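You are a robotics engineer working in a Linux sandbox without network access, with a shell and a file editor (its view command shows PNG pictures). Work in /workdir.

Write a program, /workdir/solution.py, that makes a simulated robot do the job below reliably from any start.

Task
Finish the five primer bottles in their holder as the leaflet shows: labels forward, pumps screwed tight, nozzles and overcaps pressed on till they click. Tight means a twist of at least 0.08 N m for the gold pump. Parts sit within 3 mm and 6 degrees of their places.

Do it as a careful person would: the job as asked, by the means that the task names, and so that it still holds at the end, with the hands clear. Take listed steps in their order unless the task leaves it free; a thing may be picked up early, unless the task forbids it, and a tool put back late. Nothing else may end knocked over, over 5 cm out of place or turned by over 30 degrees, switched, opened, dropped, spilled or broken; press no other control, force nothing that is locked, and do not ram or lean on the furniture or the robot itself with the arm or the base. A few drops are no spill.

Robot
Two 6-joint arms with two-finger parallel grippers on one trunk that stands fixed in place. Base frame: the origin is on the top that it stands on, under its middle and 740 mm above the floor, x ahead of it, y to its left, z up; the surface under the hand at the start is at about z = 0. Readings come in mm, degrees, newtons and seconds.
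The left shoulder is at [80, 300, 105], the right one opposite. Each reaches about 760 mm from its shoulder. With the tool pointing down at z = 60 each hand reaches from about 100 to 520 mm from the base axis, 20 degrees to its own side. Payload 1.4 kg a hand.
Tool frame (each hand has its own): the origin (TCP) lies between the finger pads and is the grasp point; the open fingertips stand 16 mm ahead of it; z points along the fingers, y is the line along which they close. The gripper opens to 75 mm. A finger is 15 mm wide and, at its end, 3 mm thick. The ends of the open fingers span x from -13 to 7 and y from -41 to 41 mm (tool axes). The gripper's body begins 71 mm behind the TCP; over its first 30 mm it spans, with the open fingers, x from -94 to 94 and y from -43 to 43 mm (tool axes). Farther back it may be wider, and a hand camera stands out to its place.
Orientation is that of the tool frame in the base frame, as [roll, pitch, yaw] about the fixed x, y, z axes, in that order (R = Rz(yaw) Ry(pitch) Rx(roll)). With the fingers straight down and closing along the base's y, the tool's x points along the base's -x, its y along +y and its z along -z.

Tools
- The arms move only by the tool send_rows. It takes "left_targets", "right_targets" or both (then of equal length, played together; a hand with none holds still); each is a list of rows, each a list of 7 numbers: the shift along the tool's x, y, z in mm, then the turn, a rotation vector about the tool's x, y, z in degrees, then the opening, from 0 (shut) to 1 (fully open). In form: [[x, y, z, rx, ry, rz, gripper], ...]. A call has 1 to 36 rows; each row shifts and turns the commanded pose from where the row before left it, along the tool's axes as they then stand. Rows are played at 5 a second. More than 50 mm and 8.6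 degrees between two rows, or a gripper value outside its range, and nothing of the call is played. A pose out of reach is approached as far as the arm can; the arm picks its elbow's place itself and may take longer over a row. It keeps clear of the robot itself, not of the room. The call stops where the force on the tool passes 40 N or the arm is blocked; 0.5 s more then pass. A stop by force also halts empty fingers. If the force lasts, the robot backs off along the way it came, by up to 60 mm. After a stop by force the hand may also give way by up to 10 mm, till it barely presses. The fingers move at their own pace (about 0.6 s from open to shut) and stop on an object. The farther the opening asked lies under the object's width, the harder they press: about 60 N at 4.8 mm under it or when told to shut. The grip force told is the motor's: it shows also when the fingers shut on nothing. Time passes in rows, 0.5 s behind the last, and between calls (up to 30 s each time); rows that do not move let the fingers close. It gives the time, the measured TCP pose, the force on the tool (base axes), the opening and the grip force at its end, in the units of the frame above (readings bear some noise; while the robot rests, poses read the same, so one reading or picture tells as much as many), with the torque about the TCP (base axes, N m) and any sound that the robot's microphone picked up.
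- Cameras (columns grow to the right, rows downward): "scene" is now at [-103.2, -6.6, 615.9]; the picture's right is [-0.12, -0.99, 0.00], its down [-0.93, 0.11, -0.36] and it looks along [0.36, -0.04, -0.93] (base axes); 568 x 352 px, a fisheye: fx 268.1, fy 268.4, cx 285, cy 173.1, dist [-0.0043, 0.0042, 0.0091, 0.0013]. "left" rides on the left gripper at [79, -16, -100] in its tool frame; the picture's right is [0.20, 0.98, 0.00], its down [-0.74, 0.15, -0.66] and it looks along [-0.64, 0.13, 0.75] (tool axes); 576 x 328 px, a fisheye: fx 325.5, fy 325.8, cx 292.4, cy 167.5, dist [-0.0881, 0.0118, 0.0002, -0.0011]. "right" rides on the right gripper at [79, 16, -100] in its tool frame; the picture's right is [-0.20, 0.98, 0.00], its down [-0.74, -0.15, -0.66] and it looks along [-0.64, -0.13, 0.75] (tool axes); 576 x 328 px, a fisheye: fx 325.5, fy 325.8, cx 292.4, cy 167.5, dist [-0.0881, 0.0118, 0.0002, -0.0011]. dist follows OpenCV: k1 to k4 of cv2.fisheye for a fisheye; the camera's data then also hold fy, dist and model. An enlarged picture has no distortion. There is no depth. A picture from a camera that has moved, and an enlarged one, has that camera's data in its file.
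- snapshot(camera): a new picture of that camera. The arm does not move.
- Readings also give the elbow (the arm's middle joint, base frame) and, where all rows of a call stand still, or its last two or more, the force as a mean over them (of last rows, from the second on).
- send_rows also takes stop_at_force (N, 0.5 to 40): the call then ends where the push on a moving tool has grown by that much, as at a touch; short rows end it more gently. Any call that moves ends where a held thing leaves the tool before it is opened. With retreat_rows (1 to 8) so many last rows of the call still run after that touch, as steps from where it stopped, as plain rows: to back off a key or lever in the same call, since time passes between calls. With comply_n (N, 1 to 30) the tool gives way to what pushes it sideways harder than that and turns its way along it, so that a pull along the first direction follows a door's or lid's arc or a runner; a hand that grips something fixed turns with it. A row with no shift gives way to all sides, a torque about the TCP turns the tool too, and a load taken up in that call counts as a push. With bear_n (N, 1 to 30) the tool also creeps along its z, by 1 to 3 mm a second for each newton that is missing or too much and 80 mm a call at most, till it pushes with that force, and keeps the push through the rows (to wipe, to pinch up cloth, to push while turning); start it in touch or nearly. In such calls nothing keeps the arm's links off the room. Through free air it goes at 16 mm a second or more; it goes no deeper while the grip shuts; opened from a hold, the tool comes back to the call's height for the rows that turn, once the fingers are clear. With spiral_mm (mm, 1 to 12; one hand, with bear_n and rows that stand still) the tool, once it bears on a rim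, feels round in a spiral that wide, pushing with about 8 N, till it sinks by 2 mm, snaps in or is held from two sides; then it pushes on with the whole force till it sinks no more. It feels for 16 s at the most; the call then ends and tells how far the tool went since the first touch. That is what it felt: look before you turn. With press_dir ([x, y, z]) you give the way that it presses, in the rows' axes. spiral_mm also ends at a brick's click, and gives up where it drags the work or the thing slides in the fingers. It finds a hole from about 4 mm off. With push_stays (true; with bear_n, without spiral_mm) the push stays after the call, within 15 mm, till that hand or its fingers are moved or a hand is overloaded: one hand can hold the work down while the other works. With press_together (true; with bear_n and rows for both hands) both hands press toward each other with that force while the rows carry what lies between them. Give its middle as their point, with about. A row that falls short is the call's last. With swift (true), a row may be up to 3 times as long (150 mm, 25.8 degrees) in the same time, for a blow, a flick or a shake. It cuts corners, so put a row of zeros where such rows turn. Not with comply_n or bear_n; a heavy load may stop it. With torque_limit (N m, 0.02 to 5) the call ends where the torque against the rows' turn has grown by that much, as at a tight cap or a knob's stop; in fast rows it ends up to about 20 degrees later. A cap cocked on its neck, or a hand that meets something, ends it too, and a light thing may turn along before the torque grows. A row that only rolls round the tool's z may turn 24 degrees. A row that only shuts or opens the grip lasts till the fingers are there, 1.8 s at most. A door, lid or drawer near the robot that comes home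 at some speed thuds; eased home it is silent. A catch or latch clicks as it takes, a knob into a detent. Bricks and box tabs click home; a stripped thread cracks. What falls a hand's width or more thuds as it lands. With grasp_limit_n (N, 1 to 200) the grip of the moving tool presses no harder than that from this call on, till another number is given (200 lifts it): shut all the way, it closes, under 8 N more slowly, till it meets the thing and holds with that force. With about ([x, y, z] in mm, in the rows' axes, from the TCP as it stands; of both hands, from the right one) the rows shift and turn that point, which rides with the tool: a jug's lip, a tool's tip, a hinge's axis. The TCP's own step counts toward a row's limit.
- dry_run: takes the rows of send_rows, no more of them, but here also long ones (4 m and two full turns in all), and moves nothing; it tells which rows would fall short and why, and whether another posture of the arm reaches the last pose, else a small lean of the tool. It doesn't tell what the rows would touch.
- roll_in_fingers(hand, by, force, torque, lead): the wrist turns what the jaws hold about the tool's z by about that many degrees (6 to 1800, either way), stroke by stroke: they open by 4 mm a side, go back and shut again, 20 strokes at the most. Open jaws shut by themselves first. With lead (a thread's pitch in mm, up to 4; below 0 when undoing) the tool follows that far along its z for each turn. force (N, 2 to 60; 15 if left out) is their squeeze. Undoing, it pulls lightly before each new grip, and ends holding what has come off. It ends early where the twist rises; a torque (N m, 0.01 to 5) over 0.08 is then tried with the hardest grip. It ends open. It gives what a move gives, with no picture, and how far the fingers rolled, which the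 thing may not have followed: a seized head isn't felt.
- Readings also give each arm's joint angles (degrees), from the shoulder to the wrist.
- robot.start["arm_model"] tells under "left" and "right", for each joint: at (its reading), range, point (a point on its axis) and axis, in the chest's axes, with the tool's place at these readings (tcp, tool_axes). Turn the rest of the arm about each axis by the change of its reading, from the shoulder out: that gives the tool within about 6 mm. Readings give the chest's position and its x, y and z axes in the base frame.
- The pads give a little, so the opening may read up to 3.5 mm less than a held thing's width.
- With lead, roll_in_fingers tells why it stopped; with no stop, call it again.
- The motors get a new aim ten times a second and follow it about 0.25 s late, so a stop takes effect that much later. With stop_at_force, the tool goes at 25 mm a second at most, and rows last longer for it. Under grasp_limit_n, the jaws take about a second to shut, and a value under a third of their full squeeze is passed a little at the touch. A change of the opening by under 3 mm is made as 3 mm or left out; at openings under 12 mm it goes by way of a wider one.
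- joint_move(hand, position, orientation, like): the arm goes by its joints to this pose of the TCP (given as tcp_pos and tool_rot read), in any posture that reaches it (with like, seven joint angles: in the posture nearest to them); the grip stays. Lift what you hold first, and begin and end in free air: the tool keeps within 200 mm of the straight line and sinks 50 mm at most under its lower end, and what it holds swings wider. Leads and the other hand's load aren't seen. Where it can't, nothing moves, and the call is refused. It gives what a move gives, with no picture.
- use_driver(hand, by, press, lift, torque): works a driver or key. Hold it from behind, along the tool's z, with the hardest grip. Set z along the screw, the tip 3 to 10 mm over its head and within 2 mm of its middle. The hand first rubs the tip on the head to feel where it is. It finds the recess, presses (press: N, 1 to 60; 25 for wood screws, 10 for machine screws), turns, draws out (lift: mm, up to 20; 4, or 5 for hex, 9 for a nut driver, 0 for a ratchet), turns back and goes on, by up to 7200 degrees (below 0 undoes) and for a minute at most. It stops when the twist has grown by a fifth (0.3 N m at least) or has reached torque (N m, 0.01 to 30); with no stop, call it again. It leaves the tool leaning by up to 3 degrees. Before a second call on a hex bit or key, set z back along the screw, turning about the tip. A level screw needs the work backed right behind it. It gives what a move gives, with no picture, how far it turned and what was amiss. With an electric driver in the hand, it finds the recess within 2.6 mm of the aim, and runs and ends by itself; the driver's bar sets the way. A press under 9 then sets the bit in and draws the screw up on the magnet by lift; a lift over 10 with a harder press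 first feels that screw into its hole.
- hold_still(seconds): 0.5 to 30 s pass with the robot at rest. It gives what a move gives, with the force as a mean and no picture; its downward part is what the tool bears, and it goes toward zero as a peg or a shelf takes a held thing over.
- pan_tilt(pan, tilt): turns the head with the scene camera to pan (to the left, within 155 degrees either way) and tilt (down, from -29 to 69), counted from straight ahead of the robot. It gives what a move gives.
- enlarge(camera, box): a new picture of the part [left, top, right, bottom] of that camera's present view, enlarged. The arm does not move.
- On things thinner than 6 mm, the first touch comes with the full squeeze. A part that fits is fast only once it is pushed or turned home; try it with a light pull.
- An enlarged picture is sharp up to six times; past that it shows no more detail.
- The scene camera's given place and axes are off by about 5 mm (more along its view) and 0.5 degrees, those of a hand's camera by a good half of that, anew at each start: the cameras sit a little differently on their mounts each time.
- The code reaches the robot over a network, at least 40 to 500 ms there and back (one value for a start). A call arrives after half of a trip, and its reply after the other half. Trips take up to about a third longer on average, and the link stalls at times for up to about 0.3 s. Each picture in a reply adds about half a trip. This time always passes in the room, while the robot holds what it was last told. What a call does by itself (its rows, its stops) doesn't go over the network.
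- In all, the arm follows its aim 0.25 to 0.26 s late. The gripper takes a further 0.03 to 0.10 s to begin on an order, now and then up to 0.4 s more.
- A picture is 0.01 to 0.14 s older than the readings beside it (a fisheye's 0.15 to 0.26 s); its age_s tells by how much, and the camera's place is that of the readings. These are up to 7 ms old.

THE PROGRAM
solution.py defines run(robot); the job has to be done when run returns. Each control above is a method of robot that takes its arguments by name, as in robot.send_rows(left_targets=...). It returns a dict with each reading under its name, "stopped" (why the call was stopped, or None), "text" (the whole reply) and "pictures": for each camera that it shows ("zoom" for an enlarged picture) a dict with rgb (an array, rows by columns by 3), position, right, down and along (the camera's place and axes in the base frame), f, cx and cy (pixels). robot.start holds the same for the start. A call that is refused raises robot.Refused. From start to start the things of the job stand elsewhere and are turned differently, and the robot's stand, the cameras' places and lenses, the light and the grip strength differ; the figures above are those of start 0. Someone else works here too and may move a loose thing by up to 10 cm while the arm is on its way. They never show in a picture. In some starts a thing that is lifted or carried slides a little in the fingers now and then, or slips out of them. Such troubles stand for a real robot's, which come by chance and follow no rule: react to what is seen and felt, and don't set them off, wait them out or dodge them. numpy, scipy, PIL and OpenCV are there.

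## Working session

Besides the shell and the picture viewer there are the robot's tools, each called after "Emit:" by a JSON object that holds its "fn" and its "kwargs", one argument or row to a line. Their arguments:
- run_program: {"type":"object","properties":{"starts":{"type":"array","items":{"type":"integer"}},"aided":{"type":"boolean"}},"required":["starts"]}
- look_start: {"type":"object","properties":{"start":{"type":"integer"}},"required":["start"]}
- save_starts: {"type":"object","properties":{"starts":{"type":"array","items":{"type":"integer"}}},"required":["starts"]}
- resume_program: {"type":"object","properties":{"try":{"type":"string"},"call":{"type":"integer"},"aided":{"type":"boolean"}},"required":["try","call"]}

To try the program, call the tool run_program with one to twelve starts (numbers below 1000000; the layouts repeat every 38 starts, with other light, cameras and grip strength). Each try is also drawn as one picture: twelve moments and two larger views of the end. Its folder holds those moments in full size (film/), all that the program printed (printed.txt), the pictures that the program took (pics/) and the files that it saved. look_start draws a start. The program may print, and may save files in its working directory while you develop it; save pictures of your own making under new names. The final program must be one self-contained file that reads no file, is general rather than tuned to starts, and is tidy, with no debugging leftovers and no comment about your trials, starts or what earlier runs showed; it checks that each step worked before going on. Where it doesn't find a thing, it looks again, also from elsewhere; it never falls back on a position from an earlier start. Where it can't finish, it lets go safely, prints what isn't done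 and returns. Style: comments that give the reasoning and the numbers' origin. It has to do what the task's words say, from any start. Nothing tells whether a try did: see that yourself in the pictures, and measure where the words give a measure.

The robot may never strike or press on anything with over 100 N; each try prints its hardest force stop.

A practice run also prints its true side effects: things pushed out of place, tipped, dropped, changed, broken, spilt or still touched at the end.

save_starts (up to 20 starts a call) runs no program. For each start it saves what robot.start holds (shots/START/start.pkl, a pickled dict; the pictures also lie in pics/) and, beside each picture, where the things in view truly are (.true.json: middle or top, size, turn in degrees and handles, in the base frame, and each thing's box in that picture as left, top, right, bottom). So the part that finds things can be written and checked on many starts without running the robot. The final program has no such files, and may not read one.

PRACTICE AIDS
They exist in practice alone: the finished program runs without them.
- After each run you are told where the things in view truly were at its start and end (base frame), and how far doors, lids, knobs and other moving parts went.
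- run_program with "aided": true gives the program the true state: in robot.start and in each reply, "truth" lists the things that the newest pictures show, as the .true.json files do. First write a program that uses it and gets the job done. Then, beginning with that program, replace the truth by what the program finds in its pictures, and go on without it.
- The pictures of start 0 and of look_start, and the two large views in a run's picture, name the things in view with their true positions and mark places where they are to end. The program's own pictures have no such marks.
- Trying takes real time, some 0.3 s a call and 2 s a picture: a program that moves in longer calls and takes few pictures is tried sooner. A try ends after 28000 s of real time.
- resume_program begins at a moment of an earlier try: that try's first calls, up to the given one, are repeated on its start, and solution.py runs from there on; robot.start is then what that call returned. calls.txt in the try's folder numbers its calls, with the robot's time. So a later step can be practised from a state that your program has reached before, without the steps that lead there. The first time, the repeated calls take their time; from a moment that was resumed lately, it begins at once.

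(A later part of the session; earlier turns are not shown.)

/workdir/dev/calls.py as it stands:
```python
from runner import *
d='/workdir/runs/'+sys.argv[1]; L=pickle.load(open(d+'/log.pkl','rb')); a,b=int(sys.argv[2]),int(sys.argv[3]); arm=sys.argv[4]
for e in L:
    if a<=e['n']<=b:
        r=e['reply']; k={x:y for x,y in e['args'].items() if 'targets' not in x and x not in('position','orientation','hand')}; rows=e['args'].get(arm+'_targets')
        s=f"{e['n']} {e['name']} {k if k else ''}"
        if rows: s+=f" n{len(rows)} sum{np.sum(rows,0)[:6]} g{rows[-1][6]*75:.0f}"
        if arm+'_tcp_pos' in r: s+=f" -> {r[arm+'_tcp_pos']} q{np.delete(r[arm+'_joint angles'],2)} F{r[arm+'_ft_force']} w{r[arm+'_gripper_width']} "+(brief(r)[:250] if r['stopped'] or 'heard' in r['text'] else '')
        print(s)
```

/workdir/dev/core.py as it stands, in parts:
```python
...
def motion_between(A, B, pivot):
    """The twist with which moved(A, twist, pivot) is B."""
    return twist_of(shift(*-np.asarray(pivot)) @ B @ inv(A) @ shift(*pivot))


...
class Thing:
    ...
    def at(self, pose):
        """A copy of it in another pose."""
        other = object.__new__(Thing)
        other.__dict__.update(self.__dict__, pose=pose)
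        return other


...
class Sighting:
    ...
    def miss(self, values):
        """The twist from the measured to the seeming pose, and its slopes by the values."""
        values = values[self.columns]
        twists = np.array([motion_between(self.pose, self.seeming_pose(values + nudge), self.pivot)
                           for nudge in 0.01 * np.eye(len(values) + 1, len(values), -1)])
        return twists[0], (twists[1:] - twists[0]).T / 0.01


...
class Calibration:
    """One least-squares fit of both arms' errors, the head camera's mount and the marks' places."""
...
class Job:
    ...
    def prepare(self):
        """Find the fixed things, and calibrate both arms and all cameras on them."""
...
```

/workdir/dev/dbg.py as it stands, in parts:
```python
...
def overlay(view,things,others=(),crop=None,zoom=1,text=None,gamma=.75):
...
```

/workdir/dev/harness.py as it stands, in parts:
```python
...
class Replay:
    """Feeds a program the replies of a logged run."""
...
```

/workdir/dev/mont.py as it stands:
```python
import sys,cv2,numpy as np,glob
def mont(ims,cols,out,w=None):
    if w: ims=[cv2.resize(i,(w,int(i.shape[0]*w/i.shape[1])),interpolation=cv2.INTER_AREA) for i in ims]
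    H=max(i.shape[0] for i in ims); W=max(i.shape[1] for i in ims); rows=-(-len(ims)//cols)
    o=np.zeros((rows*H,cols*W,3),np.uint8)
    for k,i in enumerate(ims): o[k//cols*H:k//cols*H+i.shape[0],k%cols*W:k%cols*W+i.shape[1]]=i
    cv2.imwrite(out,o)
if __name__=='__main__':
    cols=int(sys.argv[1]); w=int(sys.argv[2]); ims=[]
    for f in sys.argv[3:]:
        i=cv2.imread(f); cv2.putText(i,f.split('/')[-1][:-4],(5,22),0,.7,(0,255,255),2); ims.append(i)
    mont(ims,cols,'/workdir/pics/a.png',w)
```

```bash
cd /workdir/dev; cat dbg.py; cat > t61.py <<'E'
from runner import *
import sys
d='/workdir/runs/'+sys.argv[1]
r=Replay(d); r.n=0
job=Job(r); g=job.rig
F0=core.Fit; k=[0]
import shutil; shutil.rmtree('/workdir/pics/c',ignore_errors=True); os.makedirs('/workdir/pics/c')
class F(F0):
    def __init__(s,views,thing,others,spread,**kw):
        F0.__init__(s,views,thing,others,spread,**kw)
        print(r.i,k[0],thing.kind,'score %.2f seen %.2f n %d'%(s.score,s.seen,s.count),'spread',np.array(spread),'moved',motion_between(thing.pose,s.pose,s.pivot))
        cv2.imwrite(f'/workdir/pics/c/{k[0]:02d}.jpg',overlay(views[0],[thing.at(s.pose)],others,text=f'{s.score:.2f}')); k[0]+=1
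core.Fit=F
S0=Calibration.solve
def solve(s):
    S0(s); print('     chi',np.array([ (lambda m:m@m)(x.whiten@x.miss(s.values)[0]) for x in s.sightings]).round().astype(int), 'prior %.0f'%(((s.values-s.mean)/s.spread)**2).sum())
Calibration.solve=solve
try: job.prepare()
except Replay.End as e: print(e)
E
python t61.py 045_start17
```

```text
import numpy as np, cv2
import core
from mont import mont
def overlay(view,things,others=(),crop=None,zoom=1,text=None,gamma=.75):
    im=(255*(np.clip(view.rgb[:,:,::-1],0,255)/255.)**gamma).astype(np.uint8).copy(); o=np.zeros(2)
    if crop is not None:
        c,r=crop; u=view.project(np.asarray(c,float)); r=r*view.scale(np.asarray(c,float)); o=u-r; zoom=zoom/(2*r)
        im=cv2.warpAffine(im,np.array([[zoom,0,-o[0]*zoom],[0,zoom,-o[1]*zoom]]),(int(round(2*r*zoom)),)*2,flags=cv2.INTER_CUBIC)
    for t in things:
        ol=core.Outline(view,t,[x for x in others if x is not t],count=140)
        if len(ol.pixels)==0: continue
        off,w=ol.edges(2.)
        for u,a,b in zip(ol.pixels,off,w): cv2.circle(im,tuple(np.int32((u-o)*zoom*8+.5)),6,(0,255,0) if abs(a)<1.3 and b>.3 else (0,0,255),-1,cv2.LINE_AA,3)
    if text:
        for i,s in enumerate(str(text).split('\n')): cv2.putText(im,s,(4,16+16*i),0,.5,(0,255,255),1,cv2.LINE_AA)
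    return im
def wire(im,view,things,col=(255,255,0)):
    for t in things:
        for p in t.pieces:
            c=core.apply(t.pose,p.corners)
            if view.depth(c).min()<30: continue
            h=cv2.convexHull(view.project(c).astype(np.float32)); cv2.polylines(im,[np.int32(np.clip(h,-5000,5000))],True,col,1,cv2.LINE_AA)
    return im
def topview(views,xs,ys,z=0):
    pts=np.stack([*np.meshgrid(xs,ys,indexing='ij'),np.full((len(xs),len(ys)),z)],-1); out=np.zeros(pts.shape,np.float32); best=np.full(pts.shape[:2],1e9)
    for v in views:
        px=v.project(pts); d=np.linalg.norm(px-v.size/2,axis=-1)+1e9*~v.shows(px,1); m=d<best; out[m]=core.sample(v.rgb,px)[m]; best=np.minimum(best,d)
    return np.ascontiguousarray(np.clip(out,0,255).astype(np.uint8)[::-1,::-1,::-1])
4 0 holder score 0.98 seen 0.96 n 213 spread [10. 10.  0.  0.  0.  3.] moved [ 7.1  4.2  0.  -0.  -0.   0.1]
7 1 holder score 0.97 seen 0.97 n 213 spread [42.5 42.6 19.2  2.   2.1  7.1] moved [-0.3 -2.6 -1.8 -0.2 -0.2  0. ]
     chi [0] prior 0
7 2 rack score 1.00 seen 0.96 n 213 spread [41.3 41.6  9.   1.7  1.8  7.1] moved [ 1.9 -1.7 -3.5  0.3  0.   0.1]
     chi [2 0] prior 1
10 3 holder score 0.98 seen 0.96 n 213 spread [8.8 9.1 7.  1.4 1.5 1.4] moved [-1.1  2.   1.6 -0.1  0.1 -0.2]
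     chi [2 1 1] prior 1
10 4 rack score 0.97 seen 0.92 n 202 spread [7.2 6.8 5.1 1.2 1.4 1.3] moved [-2.6  2.8 -1.2 -0.1 -0.1 -0.1]
     chi [2 5 1 3] prior 4
13 5 holder score 0.98 seen 0.97 n 212 spread [6.9 6.7 6.2 1.3 1.3 1.3] moved [ 1.3 -2.3  1.8 -0.1 -0.2 -0.2]
     chi [3 7 0 5 2] prior 2
13 6 rack score 0.98 seen 0.96 n 212 spread [6.2 5.9 4.7 1.2 1.3 1.2] moved [ 5.1  0.5 -0.8  0.1 -0.  -0.1]
     chi [ 3  5  0 14  2  6] prior 3
13 7 leaflet score 0.52 seen 1.00 n 220 spread [5.  8.  0.  0.  0.5 3. ] moved [ 3.1 -9.6  0.  -0.   0.1  0.6]
17 8 holder score 0.96 seen 0.58 n 138 spread [64.  66.9 39.4 10.3  8.9 11.2] moved [13.7 33.8 -0.6 -1.2 -1.  -4.8]
     chi [ 3  5  1 14  2  7  5] prior 39
17 9 rack score 0.15 seen 0.73 n 161 spread [9.5 6.4 9.1 2.  2.4 2.1] moved [ 7.3  0.4 10.6 -1.8 -2.6 -0.6]
20 10 holder score 0.99 seen 0.85 n 186 spread [22.  27.8 18.5  3.7  4.7  2.2] moved [11.1 -4.3  1.4  1.3  0.8 -0.7]
     chi [ 3  4  1 14  2  8  1  1] prior 53
20 11 rack score 0.98 seen 0.26 n 57 spread [5.9 5.5 6.5 1.9 2.7 1.4] moved [-0.2 -0.8 -0.6 -1.4 -0.4  0.4]
23 12 holder score 0.68 seen 0.21 n 73 spread [15.4 12.1 12.2  2.5  2.9  1.6] moved [  3.   10.6 -21.8   0.4   2.3  -0.8]
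23 13 rack score 0.78 seen 0.85 n 165 spread [16.1 12.3 12.8  2.5  2.9  1.7] moved [  2.1 -43.3 -19.3  -0.4   0.3  -0.4]
     chi [  3   4   3  16   7  11  23  19 111] prior 140
24 14 fingers score 0.18 seen 0.38 n 84 spread [4 4 4 1 1 1] moved [-9.6  1.4  4.  -0.2  0.7 -0.1]
27 15 holder score 0.15 seen 0.84 n 183 spread [9.3 9.7 6.  2.3 2.8 1.6] moved [-9.7  0.3  0.6  0.   1.2 -1.3]
27 16 rack score 0.20 seen 0.59 n 129 spread [10.2  9.9  9.7  2.3  2.8  1.6] moved [-11.   -1.7  -4.3  -0.1  -0.2   0.3]
30 17 holder score 0.85 seen 0.23 n 71 spread [ 9.3 10.4  9.5  2.   2.3  1.9] moved [ -3.4 -10.   -1.2   0.1  -1.4   0.7]
30 18 rack score 0.65 seen 0.64 n 132 spread [ 9.2 10.   9.3  2.   2.3  1.9] moved [-0.3 -8.7 -5.7 -0.4 -0.5  0.8]
     chi [ 3  4  3 15  8 12 21 24 74  8] prior 162
31 19 fingers score 0.38 seen 0.23 n 50 spread [4 4 4 1 1 1] moved [-8.2 -2.7 -3.6 -0.1  0.6 -0.2]
34 20 holder score 0.98 seen 0.62 n 136 spread [7.9 9.3 9.1 1.9 2.7 1.5] moved [-16.6  -8.9   8.3   2.3   3.    0.7]
     chi [  4   4   1  23   4   3  68  58 167  34 208] prior 249
34 21 rack score 1.00 seen 0.93 n 205 spread [5.4 5.9 7.2 1.7 2.3 1.4] moved [-5.6 -3.  -0.4  0.5  0.9  0.2]
     chi [  3   4   2  13   5  11  86  91 172  91  83  14] prior 279
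35 22 fingers score 0.08 seen 0.32 n 78 spread [4 4 4 1 1 1] moved [-8.4 -0.9 -2.7  0.1  0.  -0.1]
38 23 holder score 0.00 seen 0.00 n 0 spread [7.2 5.6 7.2 1.8 1.8 1.4] moved [ 0. -0.  0. -0.  0. -0.]
38 24 rack score 0.09 seen 0.75 n 165 spread [6.9 5.8 5.9 1.8 1.8 1.4] moved [ 5.3 -1.8 -1.8  0.6  0.4  0.8]
41 25 holder score 0.05 seen 0.08 n 21 spread [7.2 5.7 7.1 1.9 1.9 1.4] moved [-6.  -3.2 -2.3  0.2  0.  -0.6]
41 26 rack score 0.09 seen 0.62 n 138 spread [7.  6.  5.9 1.9 1.9 1.4] moved [ 3.8  3.4  0.9 -0.2  0.2 -1.1]
44 27 holder score 0.12 seen 0.59 n 130 spread [6.4 6.  7.  2.  1.9 1.3] moved [-2.3 -0.8  0.2 -0.   0.  -1. ]
44 28 rack score 0.11 seen 0.88 n 195 spread [6.4 6.3 5.8 2.  1.9 1.3] moved [-0.3  0.   1.4 -3.3  0.3 -0.3]
47 29 holder score 0.14 seen 0.11 n 25 spread [7.3 5.6 7.2 1.8 1.9 1.5] moved [-2.9  3.3  2.1 -0.5 -0.4  0.3]
47 30 rack score 0.09 seen 0.70 n 153 spread [7.1 5.9 7.1 1.8 1.9 1.5] moved [-2.6 -3.4  0.6 -0.8  0.4  0.9]
50 31 holder score 0.19 seen 0.77 n 169 spread [6.6 5.5 5.8 1.9 2.  1.4] moved [-2.5 -0.7 -4.7 -0.2  0.1 -0.3]
53 32 holder score 0.32 seen 0.73 n 161 spread [7.  6.  5.3 1.8 1.8 1.4] moved [-8.2 -1.4 -7.3  1.4 -0.2  0. ]
53 33 rack score 0.30 seen 0.54 n 118 spread [7.6 6.1 6.9 1.8 1.8 1.4] moved [ 0.5  7.5 -3.5  0.7 -0.4  0.2]
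56 34 holder score 0.19 seen 0.91 n 201 spread [5.6 5.3 5.5 1.9 1.9 1.4] moved [-3.2  3.  -4.5 -0.3  0.5 -0.7]
59 35 holder score 0.17 seen 0.70 n 154 spread [6.7 6.1 5.5 1.8 1.9 1.4] moved [ -1.3 -10.6  -3.5   0.7   0.2  -0.1]
59 36 rack score 0.46 seen 0.49 n 109 spread [7.6 6.3 7.1 1.8 1.9 1.5] moved [ -0.8  -2.1 -10.8  -0.4  -0.   -0.2]
65 37 holder score 0.92 seen 0.62 n 137 spread [ 96.6  69.2 106.2   9.6  10.   10.9] moved [-13.6  19.3  18.    2.   -1.    2.5]
     chi [  3   4   2  13   5  11  86  92 172  89  84  15   0] prior 280
65 38 rack score 0.84 seen 0.72 n 159 spread [6.9 8.2 7.  1.7 2.4 1.7] moved [ 1.7  2.9 -0.2  0.4 -0.1  0.4]
     chi [  3   4   2  14   4  10  88  94 178  89  72  17   2   2] prior 284
68 39 holder score 1.00 seen 0.65 n 142 spread [23.6 23.3 28.5  3.8  2.5  2.6] moved [ -6.5  -5.5 -10.2  -1.1  -0.4  -0.2]
     chi [  3   4   2  14   4  10  88  93 179  89  71  18   2   2   1] prior 288
68 40 rack score 0.77 seen 0.75 n 166 spread [5.2 6.2 5.7 1.4 1.9 1.4] moved [-0.1  0.9  0.4  1.2  0.1  0.1]
     chi [  3   4   1  14   3  10  88  94 181  89  69  17   2   2   2   8] prior 288
71 41 holder score 0.94 seen 0.93 n 205 spread [ 9.1  7.  21.   2.4  1.9  1.5] moved [-1.7  0.1 -2.5  0.3  0.2  0.3]
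     chi [  3   4   1  13   3  10  89  94 183  88  68  18   2   2   4   8   3] prior 290
71 42 rack score 0.98 seen 0.44 n 97 spread [4.7 5.1 6.  1.4 1.7 1.3] moved [ 0.5  0.7  0.7  0.  -0.2  0.1]
     chi [  3   5   1  13   3  10  90  95 187  87  63  19   1   1   3   8   4   1] prior 292
72 43 fingers score 0.85 seen 0.32 n 77 spread [4 4 4 1 1 1] moved [ 0.8  2.6 -2.   0.  -0.   0.3]
     chi [  3   5   1  13   3  10  91  95 187  87  63  19   1   1   2   8   4   1   0] prior 296
75 44 holder score 0.92 seen 0.13 n 36 spread [6.4 6.3 7.5 1.7 1.8 1.4] moved [-1.9 -1.3 -3.2 -0.5  0.4 -0.2]
75 45 rack score 0.96 seen 0.94 n 208 spread [5.3 6.2 5.9 1.7 1.8 1.4] moved [-1.8 -1.  -1.3 -0.6 -0.  -0. ]
     chi [  3   5   1  13   3  10  90  95 186  88  64  18   1   4   3   8   4   1   1   4] prior 298
76 46 fingers score 0.90 seen 0.29 n 73 spread [4 4 4 1 1 1] moved [ 0.2 -0.1 -0.2 -0.1 -0.   0. ]
     chi [  3   5   1  13   3  10  90  95 186  88  64  18   1   4   3   8   4   2   0   4   0] prior 299
79 47 holder score 0.96 seen 0.95 n 208 spread [7.2 6.1 7.2 1.7 1.7 1.4] moved [-0.9 -2.2 -0.3 -0.3 -0.1 -0.3]
     chi [  3   5   1  13   2  10  91  95 188  87  63  19   1   4   3   8   4   2   1   4   1   3] prior 300
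79 48 rack score 0.98 seen 0.58 n 128 spread [4.5 4.5 4.9 1.4 1.4 1.3] moved [ 0.1 -0.2  1.   0.3 -0.7 -0.3]
     chi [  3   5   1  13   2  10  91  96 186  87  62  19   1   5   3   9   4   2   1   4   1   2   5] prior 301
80 49 fingers score 0.91 seen 0.37 n 82 spread [4 4 4 1 1 1] moved [ 0.1  0.1 -0.1 -0.2 -0.1 -0.2]
     chi [  3   5   1  13   2  10  91  96 186  87  62  19   1   5   4   9   4   2   1   5   1   2   5   1] prior 301
83 50 holder score 0.93 seen 0.34 n 76 spread [5.6 4.7 5.6 1.4 1.4 1.3] moved [-0.9 -0.1 -0.3  0.   0.2  0. ]
83 51 rack score 0.99 seen 0.88 n 194 spread [4.6 4.7 4.7 1.4 1.4 1.3] moved [ 0.1  0.7 -0.4 -0.2 -0.1 -0. ]
     chi [  3   5   1  13   2  10  91  96 186  87  61  20   1   5   3   9   4   1   1   4   1   2   5   1   3] prior 303
86 52 rack score 0.99 seen 0.93 n 205 spread [4.2 4.2 4.1 1.3 1.3 1.2] moved [ 0.2  0.6 -0.2  0.3 -0.1  0. ]
     chi [  3   5   1  13   2  10  91  96 186  87  61  20   1   5   3   9   4   2   1   4   1   3   5   1   3   1] prior 302
89 53 holder score 0.82 seen 0.22 n 49 spread [5.2 4.6 5.5 1.4 1.4 1.2] moved [-2.3  1.7 -0.4  0.2  0.3  0.2]
89 54 rack score 0.86 seen 0.95 n 209 spread [4.6 4.4 4.8 1.4 1.4 1.2] moved [-1.4  1.6  0.3  0.5  0.5  0.3]
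     chi [  3   5   1  13   2  10  92  96 187  87  61  20   1   5   5  10   5   3   1   4   1   4   4   1   3   1   6] prior 301
92 55 holder score 0.89 seen 0.66 n 145 spread [4.7 4.2 4.6 1.2 1.2 1.2] moved [ 0.6  0.3 -0.3  0.2 -0.2 -0.1]
     chi [  3   5   1  13   2  10  92  96 188  87  61  20   1   5   5  10   4   3   1   4   1   3   4   1   3   1   7   2] prior 301
92 56 rack score 0.80 seen 0.94 n 207 spread [3.9 3.9 3.9 1.2 1.2 1.2] moved [ 0.3 -0.1  0.6  0.9  0.2  0.1]
     chi [  3   5   1  13   2  10  92  96 188  87  61  20   1   5   6   9   4   3   2   4   2   4   5   2   3   1   7   2   6] prior 302
```

```bash
cd /workdir/dev; python mont.py 3 500 ../pics/c/08.jpg ../pics/c/09.jpg ../pics/c/10.jpg ../pics/c/11.jpg ../pics/c/12.jpg ../pics/c/13.jpg; python calls.py 045_start17 12 24 left | head -40
```

```text
12 snapshot {'camera': 'scene'}
13 enlarge {'camera': 'scene', 'box': [63, 142, 194, 273]}
14 joint_move  -> [274.2, 338.5, 430.2] q[-10.1 -44.8  94.7  45.5  90.1  -0.1] F[-1.1, -0.6, -0.3] w75.0 
15 dry_run  n10 sum[ 264.8 -237.2   90.9   35.7   65.9   16.8] g75
16 send_rows  n11 sum[ 264.8 -237.2   90.9   35.7   65.9   16.8] g75 -> [169.5, 119.0, 202.1] q[ 57.3 -23.6 106.1  73.3  93.9  23.1] F[0.4, 3.2, -3.5] w75.0 
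17 enlarge {'camera': 'left', 'box': [272, 0, 576, 304]}
18 dry_run  n20 sum[-203.2   65.4    7.7   13.4    1.9 -157.4] g75
19 send_rows  n21 sum[-203.2   65.4    7.7   13.4    1.9 -157.4] g75 -> [277.2, 337.2, 159.8] q[-43.8 -28.5 129.4  67.2  58.8  85.4] F[0.5, 0.8, -0.3] w75.0 
20 enlarge {'camera': 'left', 'box': [163, 0, 560, 328]}
21 dry_run  n32 sum[-126.5   25.3   55.1   -5.5   18.9  254.2] g75
22 send_rows  n33 sum[-126.5   25.3   55.1   -5.5   18.9  254.2] g75 -> [385.5, 117.0, 192.8] q[  30.7   12.7   74.9   81.9   78.3 -101.2] F[-2.2, 1.1, -0.6] w75.0 
23 enlarge {'camera': 'left', 'box': [0, 0, 417, 328]}
24 enlarge {'camera': 'left', 'box': [210, 33, 454, 278]}
```

View /workdir/pics/a.png

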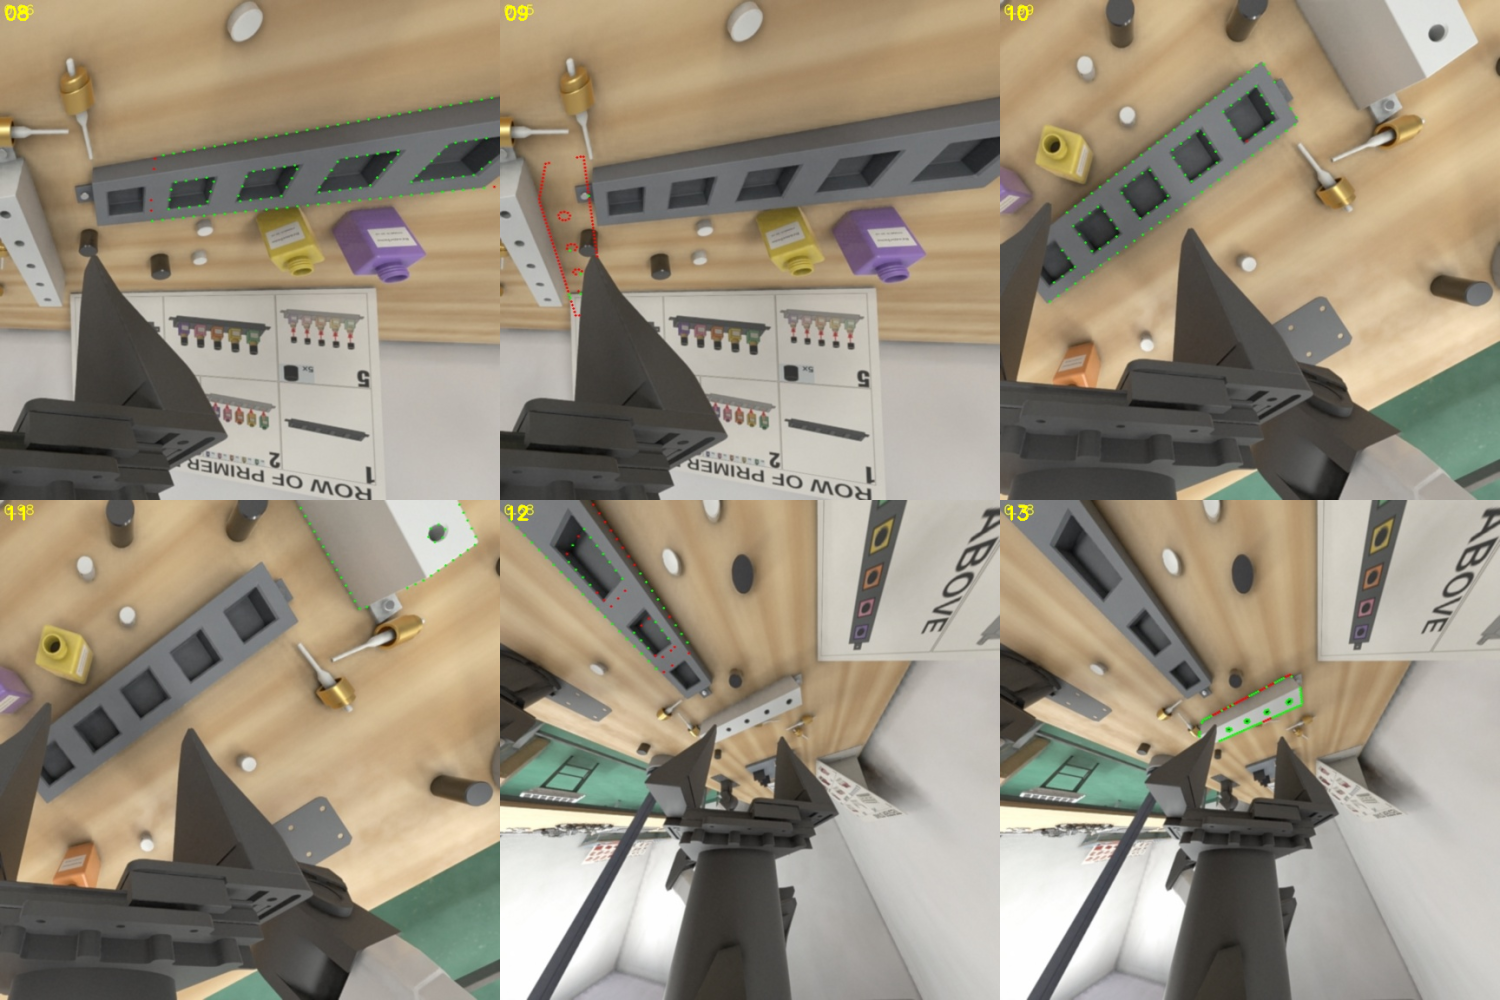

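```bash
cd /workdir/dev; cp -r src src_ctx11; cat > t62.py <<'E'
from runner import *
import sys
for run in sys.argv[1:]:
    d='/workdir/runs/'+run
    r=Replay(d); r.n=0
    job=Job(r); g=job.rig; C=[]
    R0=Calibration.run
    def run_(s,arm,*a,**k):
        R0(s,arm,*a,**k); c=s.columns[arm]; z=(s.values-s.mean)[c]/s.spread[c]
        mine=[x for x in s.sightings if x.arm is arm]
        print(run,arm.name,'prior %.0f max %.1f'%(z@z,abs(z).max()),'fingers',sum(isinstance(x,FingerSighting) for x in mine),'chi',np.array([ (lambda m:m@m)(x.whiten@x.miss(s.values)[0]) for x in mine]).round().astype(int),flush=True)
    Calibration.run=run_
    try: job.prepare()
    except Replay.End as e: print(run,e)
    Calibration.run=R0
E
ls ../runs | tail -60 | tr '\n' ' '; (timeout 550 python t62.py 044_start13 044_start14 044_start15 044_start16 045_start18 045_start19 045_start9 > o1.txt 2>&1 &  timeout 550 python t62.py 039_start10 039_start12 039_start8 037_start3 037_start4 037_start5 > o2.txt 2>&1; wait); cat o1.txt o2.txt
```

```text
015_start7 016_start0 017_start0 018_start0 019_start0 020_start0 021_start0 022_start0 023_start0 024_start0 025_start0 026_start0 026_start1 026_start3 026_start7 027_start0 027_start1 027_start3 028_start0 028_start1 028_start3 028_start7 029_start38 029_start39 029_start41 029_start45 030_start38 030_start39 030_start41 030_start45 031_start39 032_start39 033_start11 033_start2 033_start3 033_start6 034_start2 035_start2 036_start2 037_start2 037_start3 037_start4 037_start5 038_start4 039_start10 039_start12 039_start8 039_start9 040_start8 041_start8 042_start8 043_start8 044_start13 044_start14 044_start15 044_start16 045_start17 045_start18 045_start19 045_start9 044_start13 left prior 16 max 1.9 fingers 3 chi [3 2 9 5 3 3 0 4 0 4 4 0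 2 1 3 9 3 7 5]
044_start13 right prior 11 max 1.8 fingers 3 chi [4 3 4 2 2 3 2 1 2 1 9 3 5 7 3 0]
044_start14 left prior 13 max 1.7 fingers 3 chi [ 6  4  2  2  3  9  1  4  4  1  6 15  1  3  2  5  4 14  2  1  8]
044_start14 right prior 12 max 1.5 fingers 3 chi [ 1  1  2 34  2  1  0  1  1  3  6  1  4  3  2  4]
044_start15 left prior 17 max 2.2 fingers 3 chi [1 5 1 1 0 2 2 1 5 1 1 2 3 3 7 3 2 1]
044_start15 right prior 10 max 1.2 fingers 3 chi [ 3  3  2  1  3  5  2  2  1  4 16  2  8  2  3  4]
044_start16 left prior 9 max 1.3 fingers 3 chi [2 1 6 9 2 1 3 6 1 6 1 3 8 1 2 2]
044_start16 right prior 8 max 1.6 fingers 3 chi [ 1  2  1  4  9  1  1  0  2  2  4  1  5  5 10  3]
045_start18 left prior 5 max 1.2 fingers 3 chi [ 6  6  2  1  4 13  0  5  1  3  8  0  4  2  4  3 11  3  1 11]
045_start18 right prior 19 max 2.4 fingers 3 chi [ 1  2  2 26  1  2  0  1  0  1  0  4  2  3  2  6]
045_start19 left prior 5 max 1.2 fingers 3 chi [2 5 3 4 2 2 2 2 5 3 2 3 3 1 9 1 2 4]
045_start19 right prior 13 max 2.2 fingers 3 chi [ 1  2  1 11  3 12  0  3  1  2  1  3  1  6  2  3]
045_start9 left prior 18 max 2.0 fingers 3 chi [4 2 1 3 1 1 1 0 1 4 3 1 2 6]
045_start9 right prior 12 max 1.7 fingers 3 chi [ 3  3  5 15  5  1  4 12  2  5  6  2 11 18  1  1  4]
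039_start10 left prior 16 max 1.7 fingers 3 chi [ 1  3  1  5  8  3  0  6  0  5  2  0 13  1  3  4  2  8  1]
039_start10 right prior 12 max 1.4 fingers 3 chi [ 3  2  3  1  1  3  1  1  3  1 11  3  2  3  3  2]
039_start12 left prior 11 max 1.6 fingers 3 chi [ 4  4  1  0  2  5  0  4  3  1  4 12  1  2  2  2  4 10  3  1  6]
039_start12 right prior 9 max 1.3 fingers 3 chi [ 2  1  3 12  3  1  1  4  2  9  1  2  6 11  7  5]
039_start8 left prior 16 max 1.6 fingers 3 chi [6 3 3 1 1 5 1 3 1 3 2 1 2 2]
039_start8 right prior 15 max 1.8 fingers 3 chi [ 3  4  2 12  2  1 11  2  3  1  3  2  5  1  5  3]
037_start3 left prior 13 max 1.4 fingers 3 chi [ 2  1  1  7  3  1 14  1  7  1  4  1  4  3  2  7]
037_start3 right prior 17 max 1.9 fingers 3 chi [ 2  7  1 13  2  1  3  3  2  3  2  3  3  1  3  6  7]
037_start4 left prior 14 max 2.7 fingers 3 chi [ 2  2  1 20  1  1  4  5  1  6  1  4  6  3  2  1]
037_start4 right prior 11 max 1.3 fingers 3 chi [ 3  0  2  3 11  1 10  2 12  2  5  9  6  8  7  4]
037_start5 left prior 11 max 1.8 fingers 3 chi [4 1 6 8 2 1 5 1 1 2 2 4 9 5 5 2 5 3]
037_start5 right prior 9 max 1.6 fingers 3 chi [ 4  2  7  3  2  1  6  2 11  1  4  1  6  3  2  3  1]
```

```bash
cd /workdir/dev; cat src/p7_survey.py
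```

```text
# ======================================================================================
# Finding the bench's fittings
# ======================================================================================

def slab(xs, ys, zs):
    return box(xs, ys, zs, "other", traced=False)


# What else is there, with a little to spare: these count from the holder's middle ...
FITTINGS = [[slab((-90, 165), (-720, -495), (0, 75)), slab((110, 420), (-900, -495), (0, 350))],  # tester stand
            [slab((425, 600), (-900, 700), (0, 900))], [slab((-600, 600), (620, 800), (0, 900))]]  # wall, shelves
# ... and these from the base: the head's pole and the arms' feet.
SHAPES["pole"] = [lathe([(53, 0), (53, 45)], "robot"),
                  Piece([(x + dx, y, z) for x, z in ((5, 0), (-185, 600)) for dx in (-42, 42) for y in (-38, 38)], "robot")]
SHAPES["foot"] = [slab((-37, 36), (-101, 101), (0, 8))]
# The leaflet is a board that leans back by 26 degrees; its frame lies in the middle of its foot.
SHAPES["leaflet"] = [
    Piece(apply(turn("y", 26), list(itertools.product((0, 4), (-210, 210), (0, 306)))), "white"),
    Piece([(x, y, z) for x, z in ((6, 0), (175, 0), (140, 272)) for y in (-208, 208)], "other", traced=False)]


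def top_view(views, colours, xs, ys, z):
    """How much each point of a grid at that height has one of these colours, in the view that says most."""
    points = np.stack([*np.meshgrid(xs, ys, indexing="ij"), np.full((len(xs), len(ys)), z)], -1)
    result = np.zeros(points.shape[:2], np.float32)
    for view in views:
        pixels = view.project(points)
        result = np.maximum(result, view.shows(pixels) * sum(sample(view.likeness(c), pixels) for c in colours))
    return result


def find_holder(views):
    """The holder is the slate bar of its size with none of that colour round it."""
    xs, ys = np.arange(120, 520, 2.0), np.arange(-560, 620, 2.0)
    dark = top_view(views, ("slate", "black"), xs, ys, HOLDER_TOP - 3)
    inside, around = (cv2.boxFilter(dark, -1, size, normalize=False, borderType=cv2.BORDER_CONSTANT)
                      for size in ((151, 33), (171, 53)))
    i, j = np.unravel_index((2 * inside - around).argmax(), dark.shape)
    return Thing("holder", shift(xs[i], ys[j]))


def find_leaflet(views, holder):
    """Its foot is the place behind the holder where the bench turns white over the board's width."""
    xs, ys = holder.pose[0, 3] + np.arange(150, 330, 2.0), holder.pose[1, 3] + np.arange(-400, 500, 2.0)
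    white = cv2.boxFilter(top_view(views, ("white",), xs, ys, 0), -1, (210, 7), borderType=cv2.BORDER_CONSTANT)
    rise = white[8:] - white[:-8]
    i, j = np.unravel_index(rise.argmax(), rise.shape)
    leaflet = Thing("leaflet", shift(xs[i + 4], ys[j]))
    leaflet.pose = Fit(views, leaflet, [], (5, 8, 0.01, 0.01, 0.5, 3), reach=14, pivot=leaflet.pose[:3, 3]).pose
    return leaflet


# ======================================================================================
# Finding the parts
# ======================================================================================

# The patch by which a part is first noticed: its colour, its size and its height in the part.
PATCHES = {colour: (colour, 42.0, 36.0) for colour in COLOURS}
PATCHES.update(pump=("gold", 24.0, 63.0), nozzle=("white", 16.0, 7.0), overcap=("dark", 28.0, 15.0))
KINDS = {**dict.fromkeys(COLOURS, 1), "pump": 5, "nozzle": 5, "overcap": 5}
BENCH_FRONT = -40.0
SURE = 0.78  # a match's quality; labels, tabs and shadows that happen to look like a part get up to about 0.67


def patch_map(view, kind):
    likeness = view.likeness(PATCHES[kind][0])
    if kind in COLOURS:  # bridge the label, which is 23 mm high
        size = int(14 * view.scale(view.on_level(view.size / 2, 0))) * 2 + 1
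        return cv2.morphologyEx(likeness, cv2.MORPH_CLOSE, np.ones((size, size)))
    return np.clip(likeness / 1.5 - 1.5, 0, 1) if kind == "overcap" else likeness


def patches(view, kind):
    """Pixels at which the view has a patch of that kind's colour and size."""
    size = PATCHES[kind][1] * view.scale(view.on_level(view.size / 2, 0))
    skip = max(int(size / 12), 1)
    image = cv2.blur(patch_map(view, kind), (skip, skip))[::skip, ::skip]
    inner, outer = (cv2.GaussianBlur(image, (0, 0), share * size / skip) for share in (0.22, 0.7))
    standing_out = inner - 0.8 * outer
    peaks = (standing_out == cv2.dilate(standing_out, np.ones((7, 7)))) & (standing_out > 0.15)
    return np.argwhere(peaks)[:, ::-1] * float(skip)


def in_sight(eye, points, things):
    """Which of these points none of the things hides from eye."""
    reach, free = norm(points - eye, axis=1), np.ones(len(points), bool)
    for _, _, hits in first_hits(eye, unit(points - eye), things):
        free &= hits > reach
    return free


def unhidden(view, points, others):
    """Which of these points the view shows."""
    in_field = view.shows(view.project(points)) & (view.depth(points) > 20)
    return in_field & in_sight(view.eye, points, others + view.robot_parts)


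def quality_of(view, part, fit, others):
    """From 0 to 1: how well outline and colour agree with the part, and how much of it shows."""
    whole = Outline(view, part, [], free=True)
    showing = fit.seen * whole.total / max(len(whole.points), 1)
    main = part.pieces[0]
    inside = apply(part.pose, main.middle + np.vstack([(main.corners[::3] - main.middle) * k for k in (0.4, 0.75)]))
    inside = inside[unhidden(view, inside, others)]
    filled = sample(patch_map(view, part.kind), view.project(inside)).mean() if len(inside) else 0.0
    score = fit.score
    if part.kind == "nozzle" and score > 0.4:  # its shaded side is as bright as the wood, so go by colour
        contrast = Outline(view, part, others).contrast(np.zeros((1, 1, 2)), 2 * view.scale(part.middle))
        score = np.clip(contrast / 0.6, 0, 1).sum() / max(len(contrast), 1)
    return score * min(showing + 0.25, 1) * min(filled / 0.45, 1)


def rest_poses(kind, odd):
    """The usual or the odd ways in which such a part rests, with its patch over the origin.

    Each comes with whether something has to prop the part up for it.
    """
    def tipped(tilt, floor=0.0):
        pose = turn("y", tilt) @ shift(z=-PATCHES[kind][2])
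        pose = raised(pose, floor - Thing(kind, pose).corners()[:, 2].min())
        yaws = np.arange(0, 360, 10) if tilt else np.arange(0, 90 if kind in COLOURS else 1, 12)
        return [(each @ turn("z", spin), floor > 0 or tilt % 90 > 0)
                for each in turn("z", yaws) @ pose for spin in ((0, 90) if kind in COLOURS else (0,))]

    if not odd:
        return tipped(90 if kind == "pump" else 0)
    if kind == "pump":  # its tube leans on the holder, or its head has slid into a pocket
        return tipped(110) + tipped(128, POCKET_FLOOR) + tipped(90, HOLDER_TOP)
    if kind == "overcap":  # it is too wide to stay on the holder's ledge
        return tipped(90)
    in_pocket = tipped(0, POCKET_FLOOR) + tipped(55) + tipped(72) + tipped(110) if kind in COLOURS else []
    return tipped(90) + tipped(0, HOLDER_TOP) + tipped(90, HOLDER_TOP) + in_pocket


def tell_ends(view, part, others):
    """A nozzle's or overcap's outline is much the same either way round; its open end shows as a dark hole."""
    length = 2 * part.local_middle[2]
    other_way = part.pose @ shift(z=length) @ turn("x", 180)
    top_shown, foot_shown = sorted((part.pose, other_way), key=lambda pose: -pose[:3, 2] @ (view.eye - part.middle))
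    slant = angle_between(top_shown[:3, 2], view.eye - apply(top_shown, (0, 0, length)))

    def face(*radii):
        return apply(top_shown, np.vstack([ring(radius, length, n=12) for radius in radii]))

    def brightness(points, percentile=50):
        return np.percentile(sample(view.rgb, view.project(points)).mean(1), percentile) + 0.1

    if slant > 62 or not unhidden(view, face(2, 6), others).all():
        return
    if part.kind == "nozzle":  # a hole is at most 0.8 times as bright as the ring round it, a top at least 0.95
        is_open, sure = brightness(face(1, 2, 3), 12) < 0.85 * brightness(face(5.6)), True
    else:
        # The inside is at most 0.04 times as bright as the bench, unless the camera looks right
        # down it. The glossy top has 0.3, but only 0.07 where it mirrors the hand.
        share = brightness(face(2, 4.5, 7)) / brightness(ring(32, 0, *part.middle[:2]), 65)
        is_open, sure = share < 0.055, share < 0.04 or share > 0.25
    part.pose, part.ends_known = foot_shown if is_open else top_shown, sure


def label_evidence(view, bottle, others):
    """Above 0 if the view shows labels where the bottle's pose has them, below 0 if they are on the other two sides.

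    Across a label's upper and lower edge ln(RGB) changes by 0.5 or more, on a bare side by 0.15 at the most.
    """
    evidence = 0.0
    for k in range(4):
        side = bottle.pose @ turn("z", 90 * k)
        inner, outer = (apply(side, [(17.3, y, z) for y in range(-10, 11, 4) for z in heights])
                        for heights in ((30.2, 47.6), (24.7, 53.1)))
        shown = unhidden(view, inner, others) & unhidden(view, outer, others)
        if shown.sum() >= 4 and angle_between(side[:3, 0], view.eye - inner.mean(0)) < 78:
            inside, outside = (np.log(sample(view.rgb, view.project(points[shown])) + 4) for points in (inner, outer))
            evidence += (-1) ** k * min(norm(np.median(inside - outside, 0)) - 0.3, 0.3)
    return evidence


def tell_way_round(view, part, others):
    """Correct what the outline alone hardly shows."""
    if part.kind in COLOURS and label_evidence(view, part, others) < 0:
        part.pose = part.pose @ turn("z", 90)
    elif part.kind in ("nozzle", "overcap") and not part.ends_known:
        tell_ends(view, part, others)


def match(view, kind, pixel, others, odd):
    """The part of that kind that best explains the patch at pixel, with its quality; or None."""
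    guesses = []
    guess = Thing(kind, np.eye(4))
    for pose, propped in rest_poses(kind, odd):
        height = apply(pose, (0, 0, PATCHES[kind][2]))[2]
        patch = view.on_level(pixel, height)
        guess = guess.at(shift(*patch[:2]) @ pose)
        if gaps(apply(guess.pose, guess.skin), 0.0, others) < 12 if propped else gaps(patch[None], 0.0, others) > 0:
            score, pixels = best_shift(view, guess, others, 0.25 * PATCHES[kind][1] * view.scale(patch))
            guesses.append((score, guess.at(shift(*view.on_level(pixel + pixels, height) - patch) @ guess.pose)))
    best = None
    for score, guess in sorted(guesses, key=lambda each: -each[0])[:3]:
        if score > 0.15:
            tilt = 6.0 if odd and PATCHES[kind][2] > 30 else 0.3  # the long ones may lean on something
            fit = Fit([view], guess, others, (4, 4, 0.3, tilt, tilt, 8), reach=5)
            part = guess.at(fit.pose)
            part.quality = quality_of(view, part, fit, others)
            if best is None or part.quality > best.quality:
                best = part
    if best:
        tell_way_round(view, best, others)
    return best


def overlap(a, b):
    """Whether two things reach into each other by more than measuring can explain."""
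    def cores(thing):
        return apply(thing.pose, np.vstack([piece.middle + (piece.corners[::5] - piece.middle) * k
                                            for piece in thing.pieces for k in (0, 0.5)]))
    return a.distance(cores(b)).min() < -1.5 or b.distance(cores(a)).min() < -1.5


def unexplained(view, kind, pixel, others, odd):
    """Whether a patch lies over the bench and belongs to none of the others."""
    height = 40.0 if odd else 13.0 if kind == "pump" else PATCHES[kind][2]
    patch, bench = view.on_level(pixel[None], height), view.on_level(pixel[None], 0.0)
    return (patch[0, 0] > BENCH_FRONT and unhidden(view, patch, others)[0]
            and unhidden(view, bench, [other for other in others if other.kind == kind])[0])


def find_parts(views, wanted, known, odd=False):
    """The parts that the views show besides the known things; wanted tells how many of each kind are sought."""
    sought = [(view, kind, pixel) for kind, count in wanted.items() if count > 0
              for view in views for pixel in patches(view, kind)]
    parts = []
    for least in (SURE, 0.65):  # the sure ones first, as they may hide some of the others
        others = known + parts
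        matches = [match(view, kind, pixel, others, odd) for view, kind, pixel in sought
                   if sum(part.kind == kind for part in parts) < wanted[kind]
                   and unexplained(view, kind, pixel, others, odd)]
        for part in sorted(filter(None, matches), key=lambda each: -each.quality):
            trace("match", part)
            if (part.quality > least and sum(other.kind == part.kind for other in parts) < wanted[part.kind]
                    and not any(overlap(part, other) for other in parts + [k for k in known if k.kind in KINDS])):
                parts.append(part)
    return parts


def head_views(rig, holder):
    """The head camera's enlarged views of all the bench on which parts may lie."""
    views = []
    for y in holder.pose[1, 3] + np.array([410, 150, -110, -370]):
        rig.turn_head(0.8 * heading((380, y)), 56)
        views += [rig.look(None, ring(195, 20, x, y, n=8)) for x in (140, 460)]
    return views


class Search:
    """Keeps the odds that a missing part lies at each place, and takes a hand's camera where they are best."""

    def __init__(self, rig, holder):
        self.rig = rig
        xs, ys = np.arange(0, 421 + holder.pose[0, 3] - 20, 20.0), holder.pose[1, 3] + np.arange(-480, 581, 20.0)
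        cells = np.array([(x, y, 10.0) for x in xs for y in ys])
        bodies = rig.things + [arm.body()[1] for arm in rig.arms]
        self.cells = cells[gaps(cells[:, None], 0.0, bodies) > 5]
        self.odds = np.ones(len(self.cells))

    def note(self, views):
        """A part is seldom missed in plain view, but more often where it seems to touch something."""
        for offsets, factor in ((ring(10, 0, n=4), 0.25), (np.vstack([ring(22, 0, n=4), ring(22, 22, n=4)]), 0.1)):
            shown = [np.all([unhidden(view, self.cells + offset, self.rig.things) for offset in offsets], axis=0)
                     for view in views]
            self.odds[np.any(shown, axis=0)] *= factor

    def near(self, part, distance):
        return norm(self.cells[:, :2] - part.middle[:2], axis=1) < distance

    def look(self):
        count, dice = 250, self.rig.dice
        targets = self.cells[dice.choice(len(self.cells), count, p=self.odds / self.odds.sum())]
        yaw, slant, distance = dice.uniform((-180, 0, 250), (180, 35, 380), (count, 3)).T
        sight = hand_pose(targets, yaw, slant)
        eyes = targets - sight[:, :3, 2] * distance[:, None]
        options = []
        for arm in self.rig.arms:
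            poses = hand_pose(eyes, yaw, slant - 27)  # at 27 degrees to the fingers the camera sees past their tips
            poses[:, :3, 3] -= poses[:, :3, :3] @ arm.mount[:3, 3]
            q = arm.inverse(poses)
            for k in np.flatnonzero(arm.room(q) > 3)[:25]:
                if lowest(arm, q[k]) > OVER_PARTS and clearance(arm, q[k:k + 1], FULL_OPENING)[0] > 30:
                    near = norm(self.cells - targets[k], axis=1) < 0.3 * distance[k]
                    free = in_sight(eyes[k], self.cells[near], self.rig.things + [arm.body()[1]])
                    options.append((self.odds[near][free].sum(), arm, q[k], ring(0.4 * distance[k], 10, *targets[k, :2])))
        for _, arm, q, field in sorted(options, key=lambda each: -each[0])[:6]:
            try:
                take_turn(arm)
                arm.opening = FULL_OPENING
                travel(arm, q)
            except Trouble:
                continue
            return [self.rig.look(arm, field)]
        return []


def survey(rig, holder, wanted, urgent, former):
    """Find the wanted loose parts afresh: with the head's camera, then with the hands' for the rest.

    The search goes on for longer while one of the urgent kinds is missing. former tells where the
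    parts were before, if they have been found before; some may have fallen since.
    """
    for arm in rig.arms:
        park(arm)
    views = head_views(rig, holder)
    rig.things = [thing for thing in rig.things if thing.kind != "leaflet"] + [find_leaflet(views, holder)]
    wanted, unsure, search = dict(wanted), [], Search(rig, holder)

    def is_near(part, others):
        return any(other.kind == part.kind and norm(other.middle - part.middle) < 15 for other in others)

    def accept(part):
        if wanted[part.kind] > 0 and not any(overlap(part, other) for other in rig.things if other.kind in KINDS):
            rig.things.append(part)
            wanted[part.kind] -= 1

    def take_stock(views, odd_kinds):
        """A doubtful match draws the search there, and counts only if nothing better turns up."""
        search.note(views)
        for odd in (False, True):
            sought = {kind: count for kind, count in wanted.items() if kind in odd_kinds or not odd}
            for part in find_parts(views, sought, rig.things, odd):
                if part.quality > SURE:
                    accept(part)
                else:
                    if sum(is_near(part, [other]) for other in unsure) < 2:
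                        search.odds[search.near(part, 35)] = 10
                    unsure.append(part)

    take_stock(views, KINDS if former else ["pump"])
    for part in former:
        if not is_near(part, rig.things):
            search.odds *= 1 + 6 * search.near(part, 45) + 3 * search.near(part, 120)
    for look in range(32):
        if any(count for kind, count in wanted.items() if look < 14 or kind in urgent):
            take_stock(search.look(), KINDS if former or look > 4 else ["pump"])
    for part in sorted(unsure, key=lambda each: -each.quality):
        accept(part)
```

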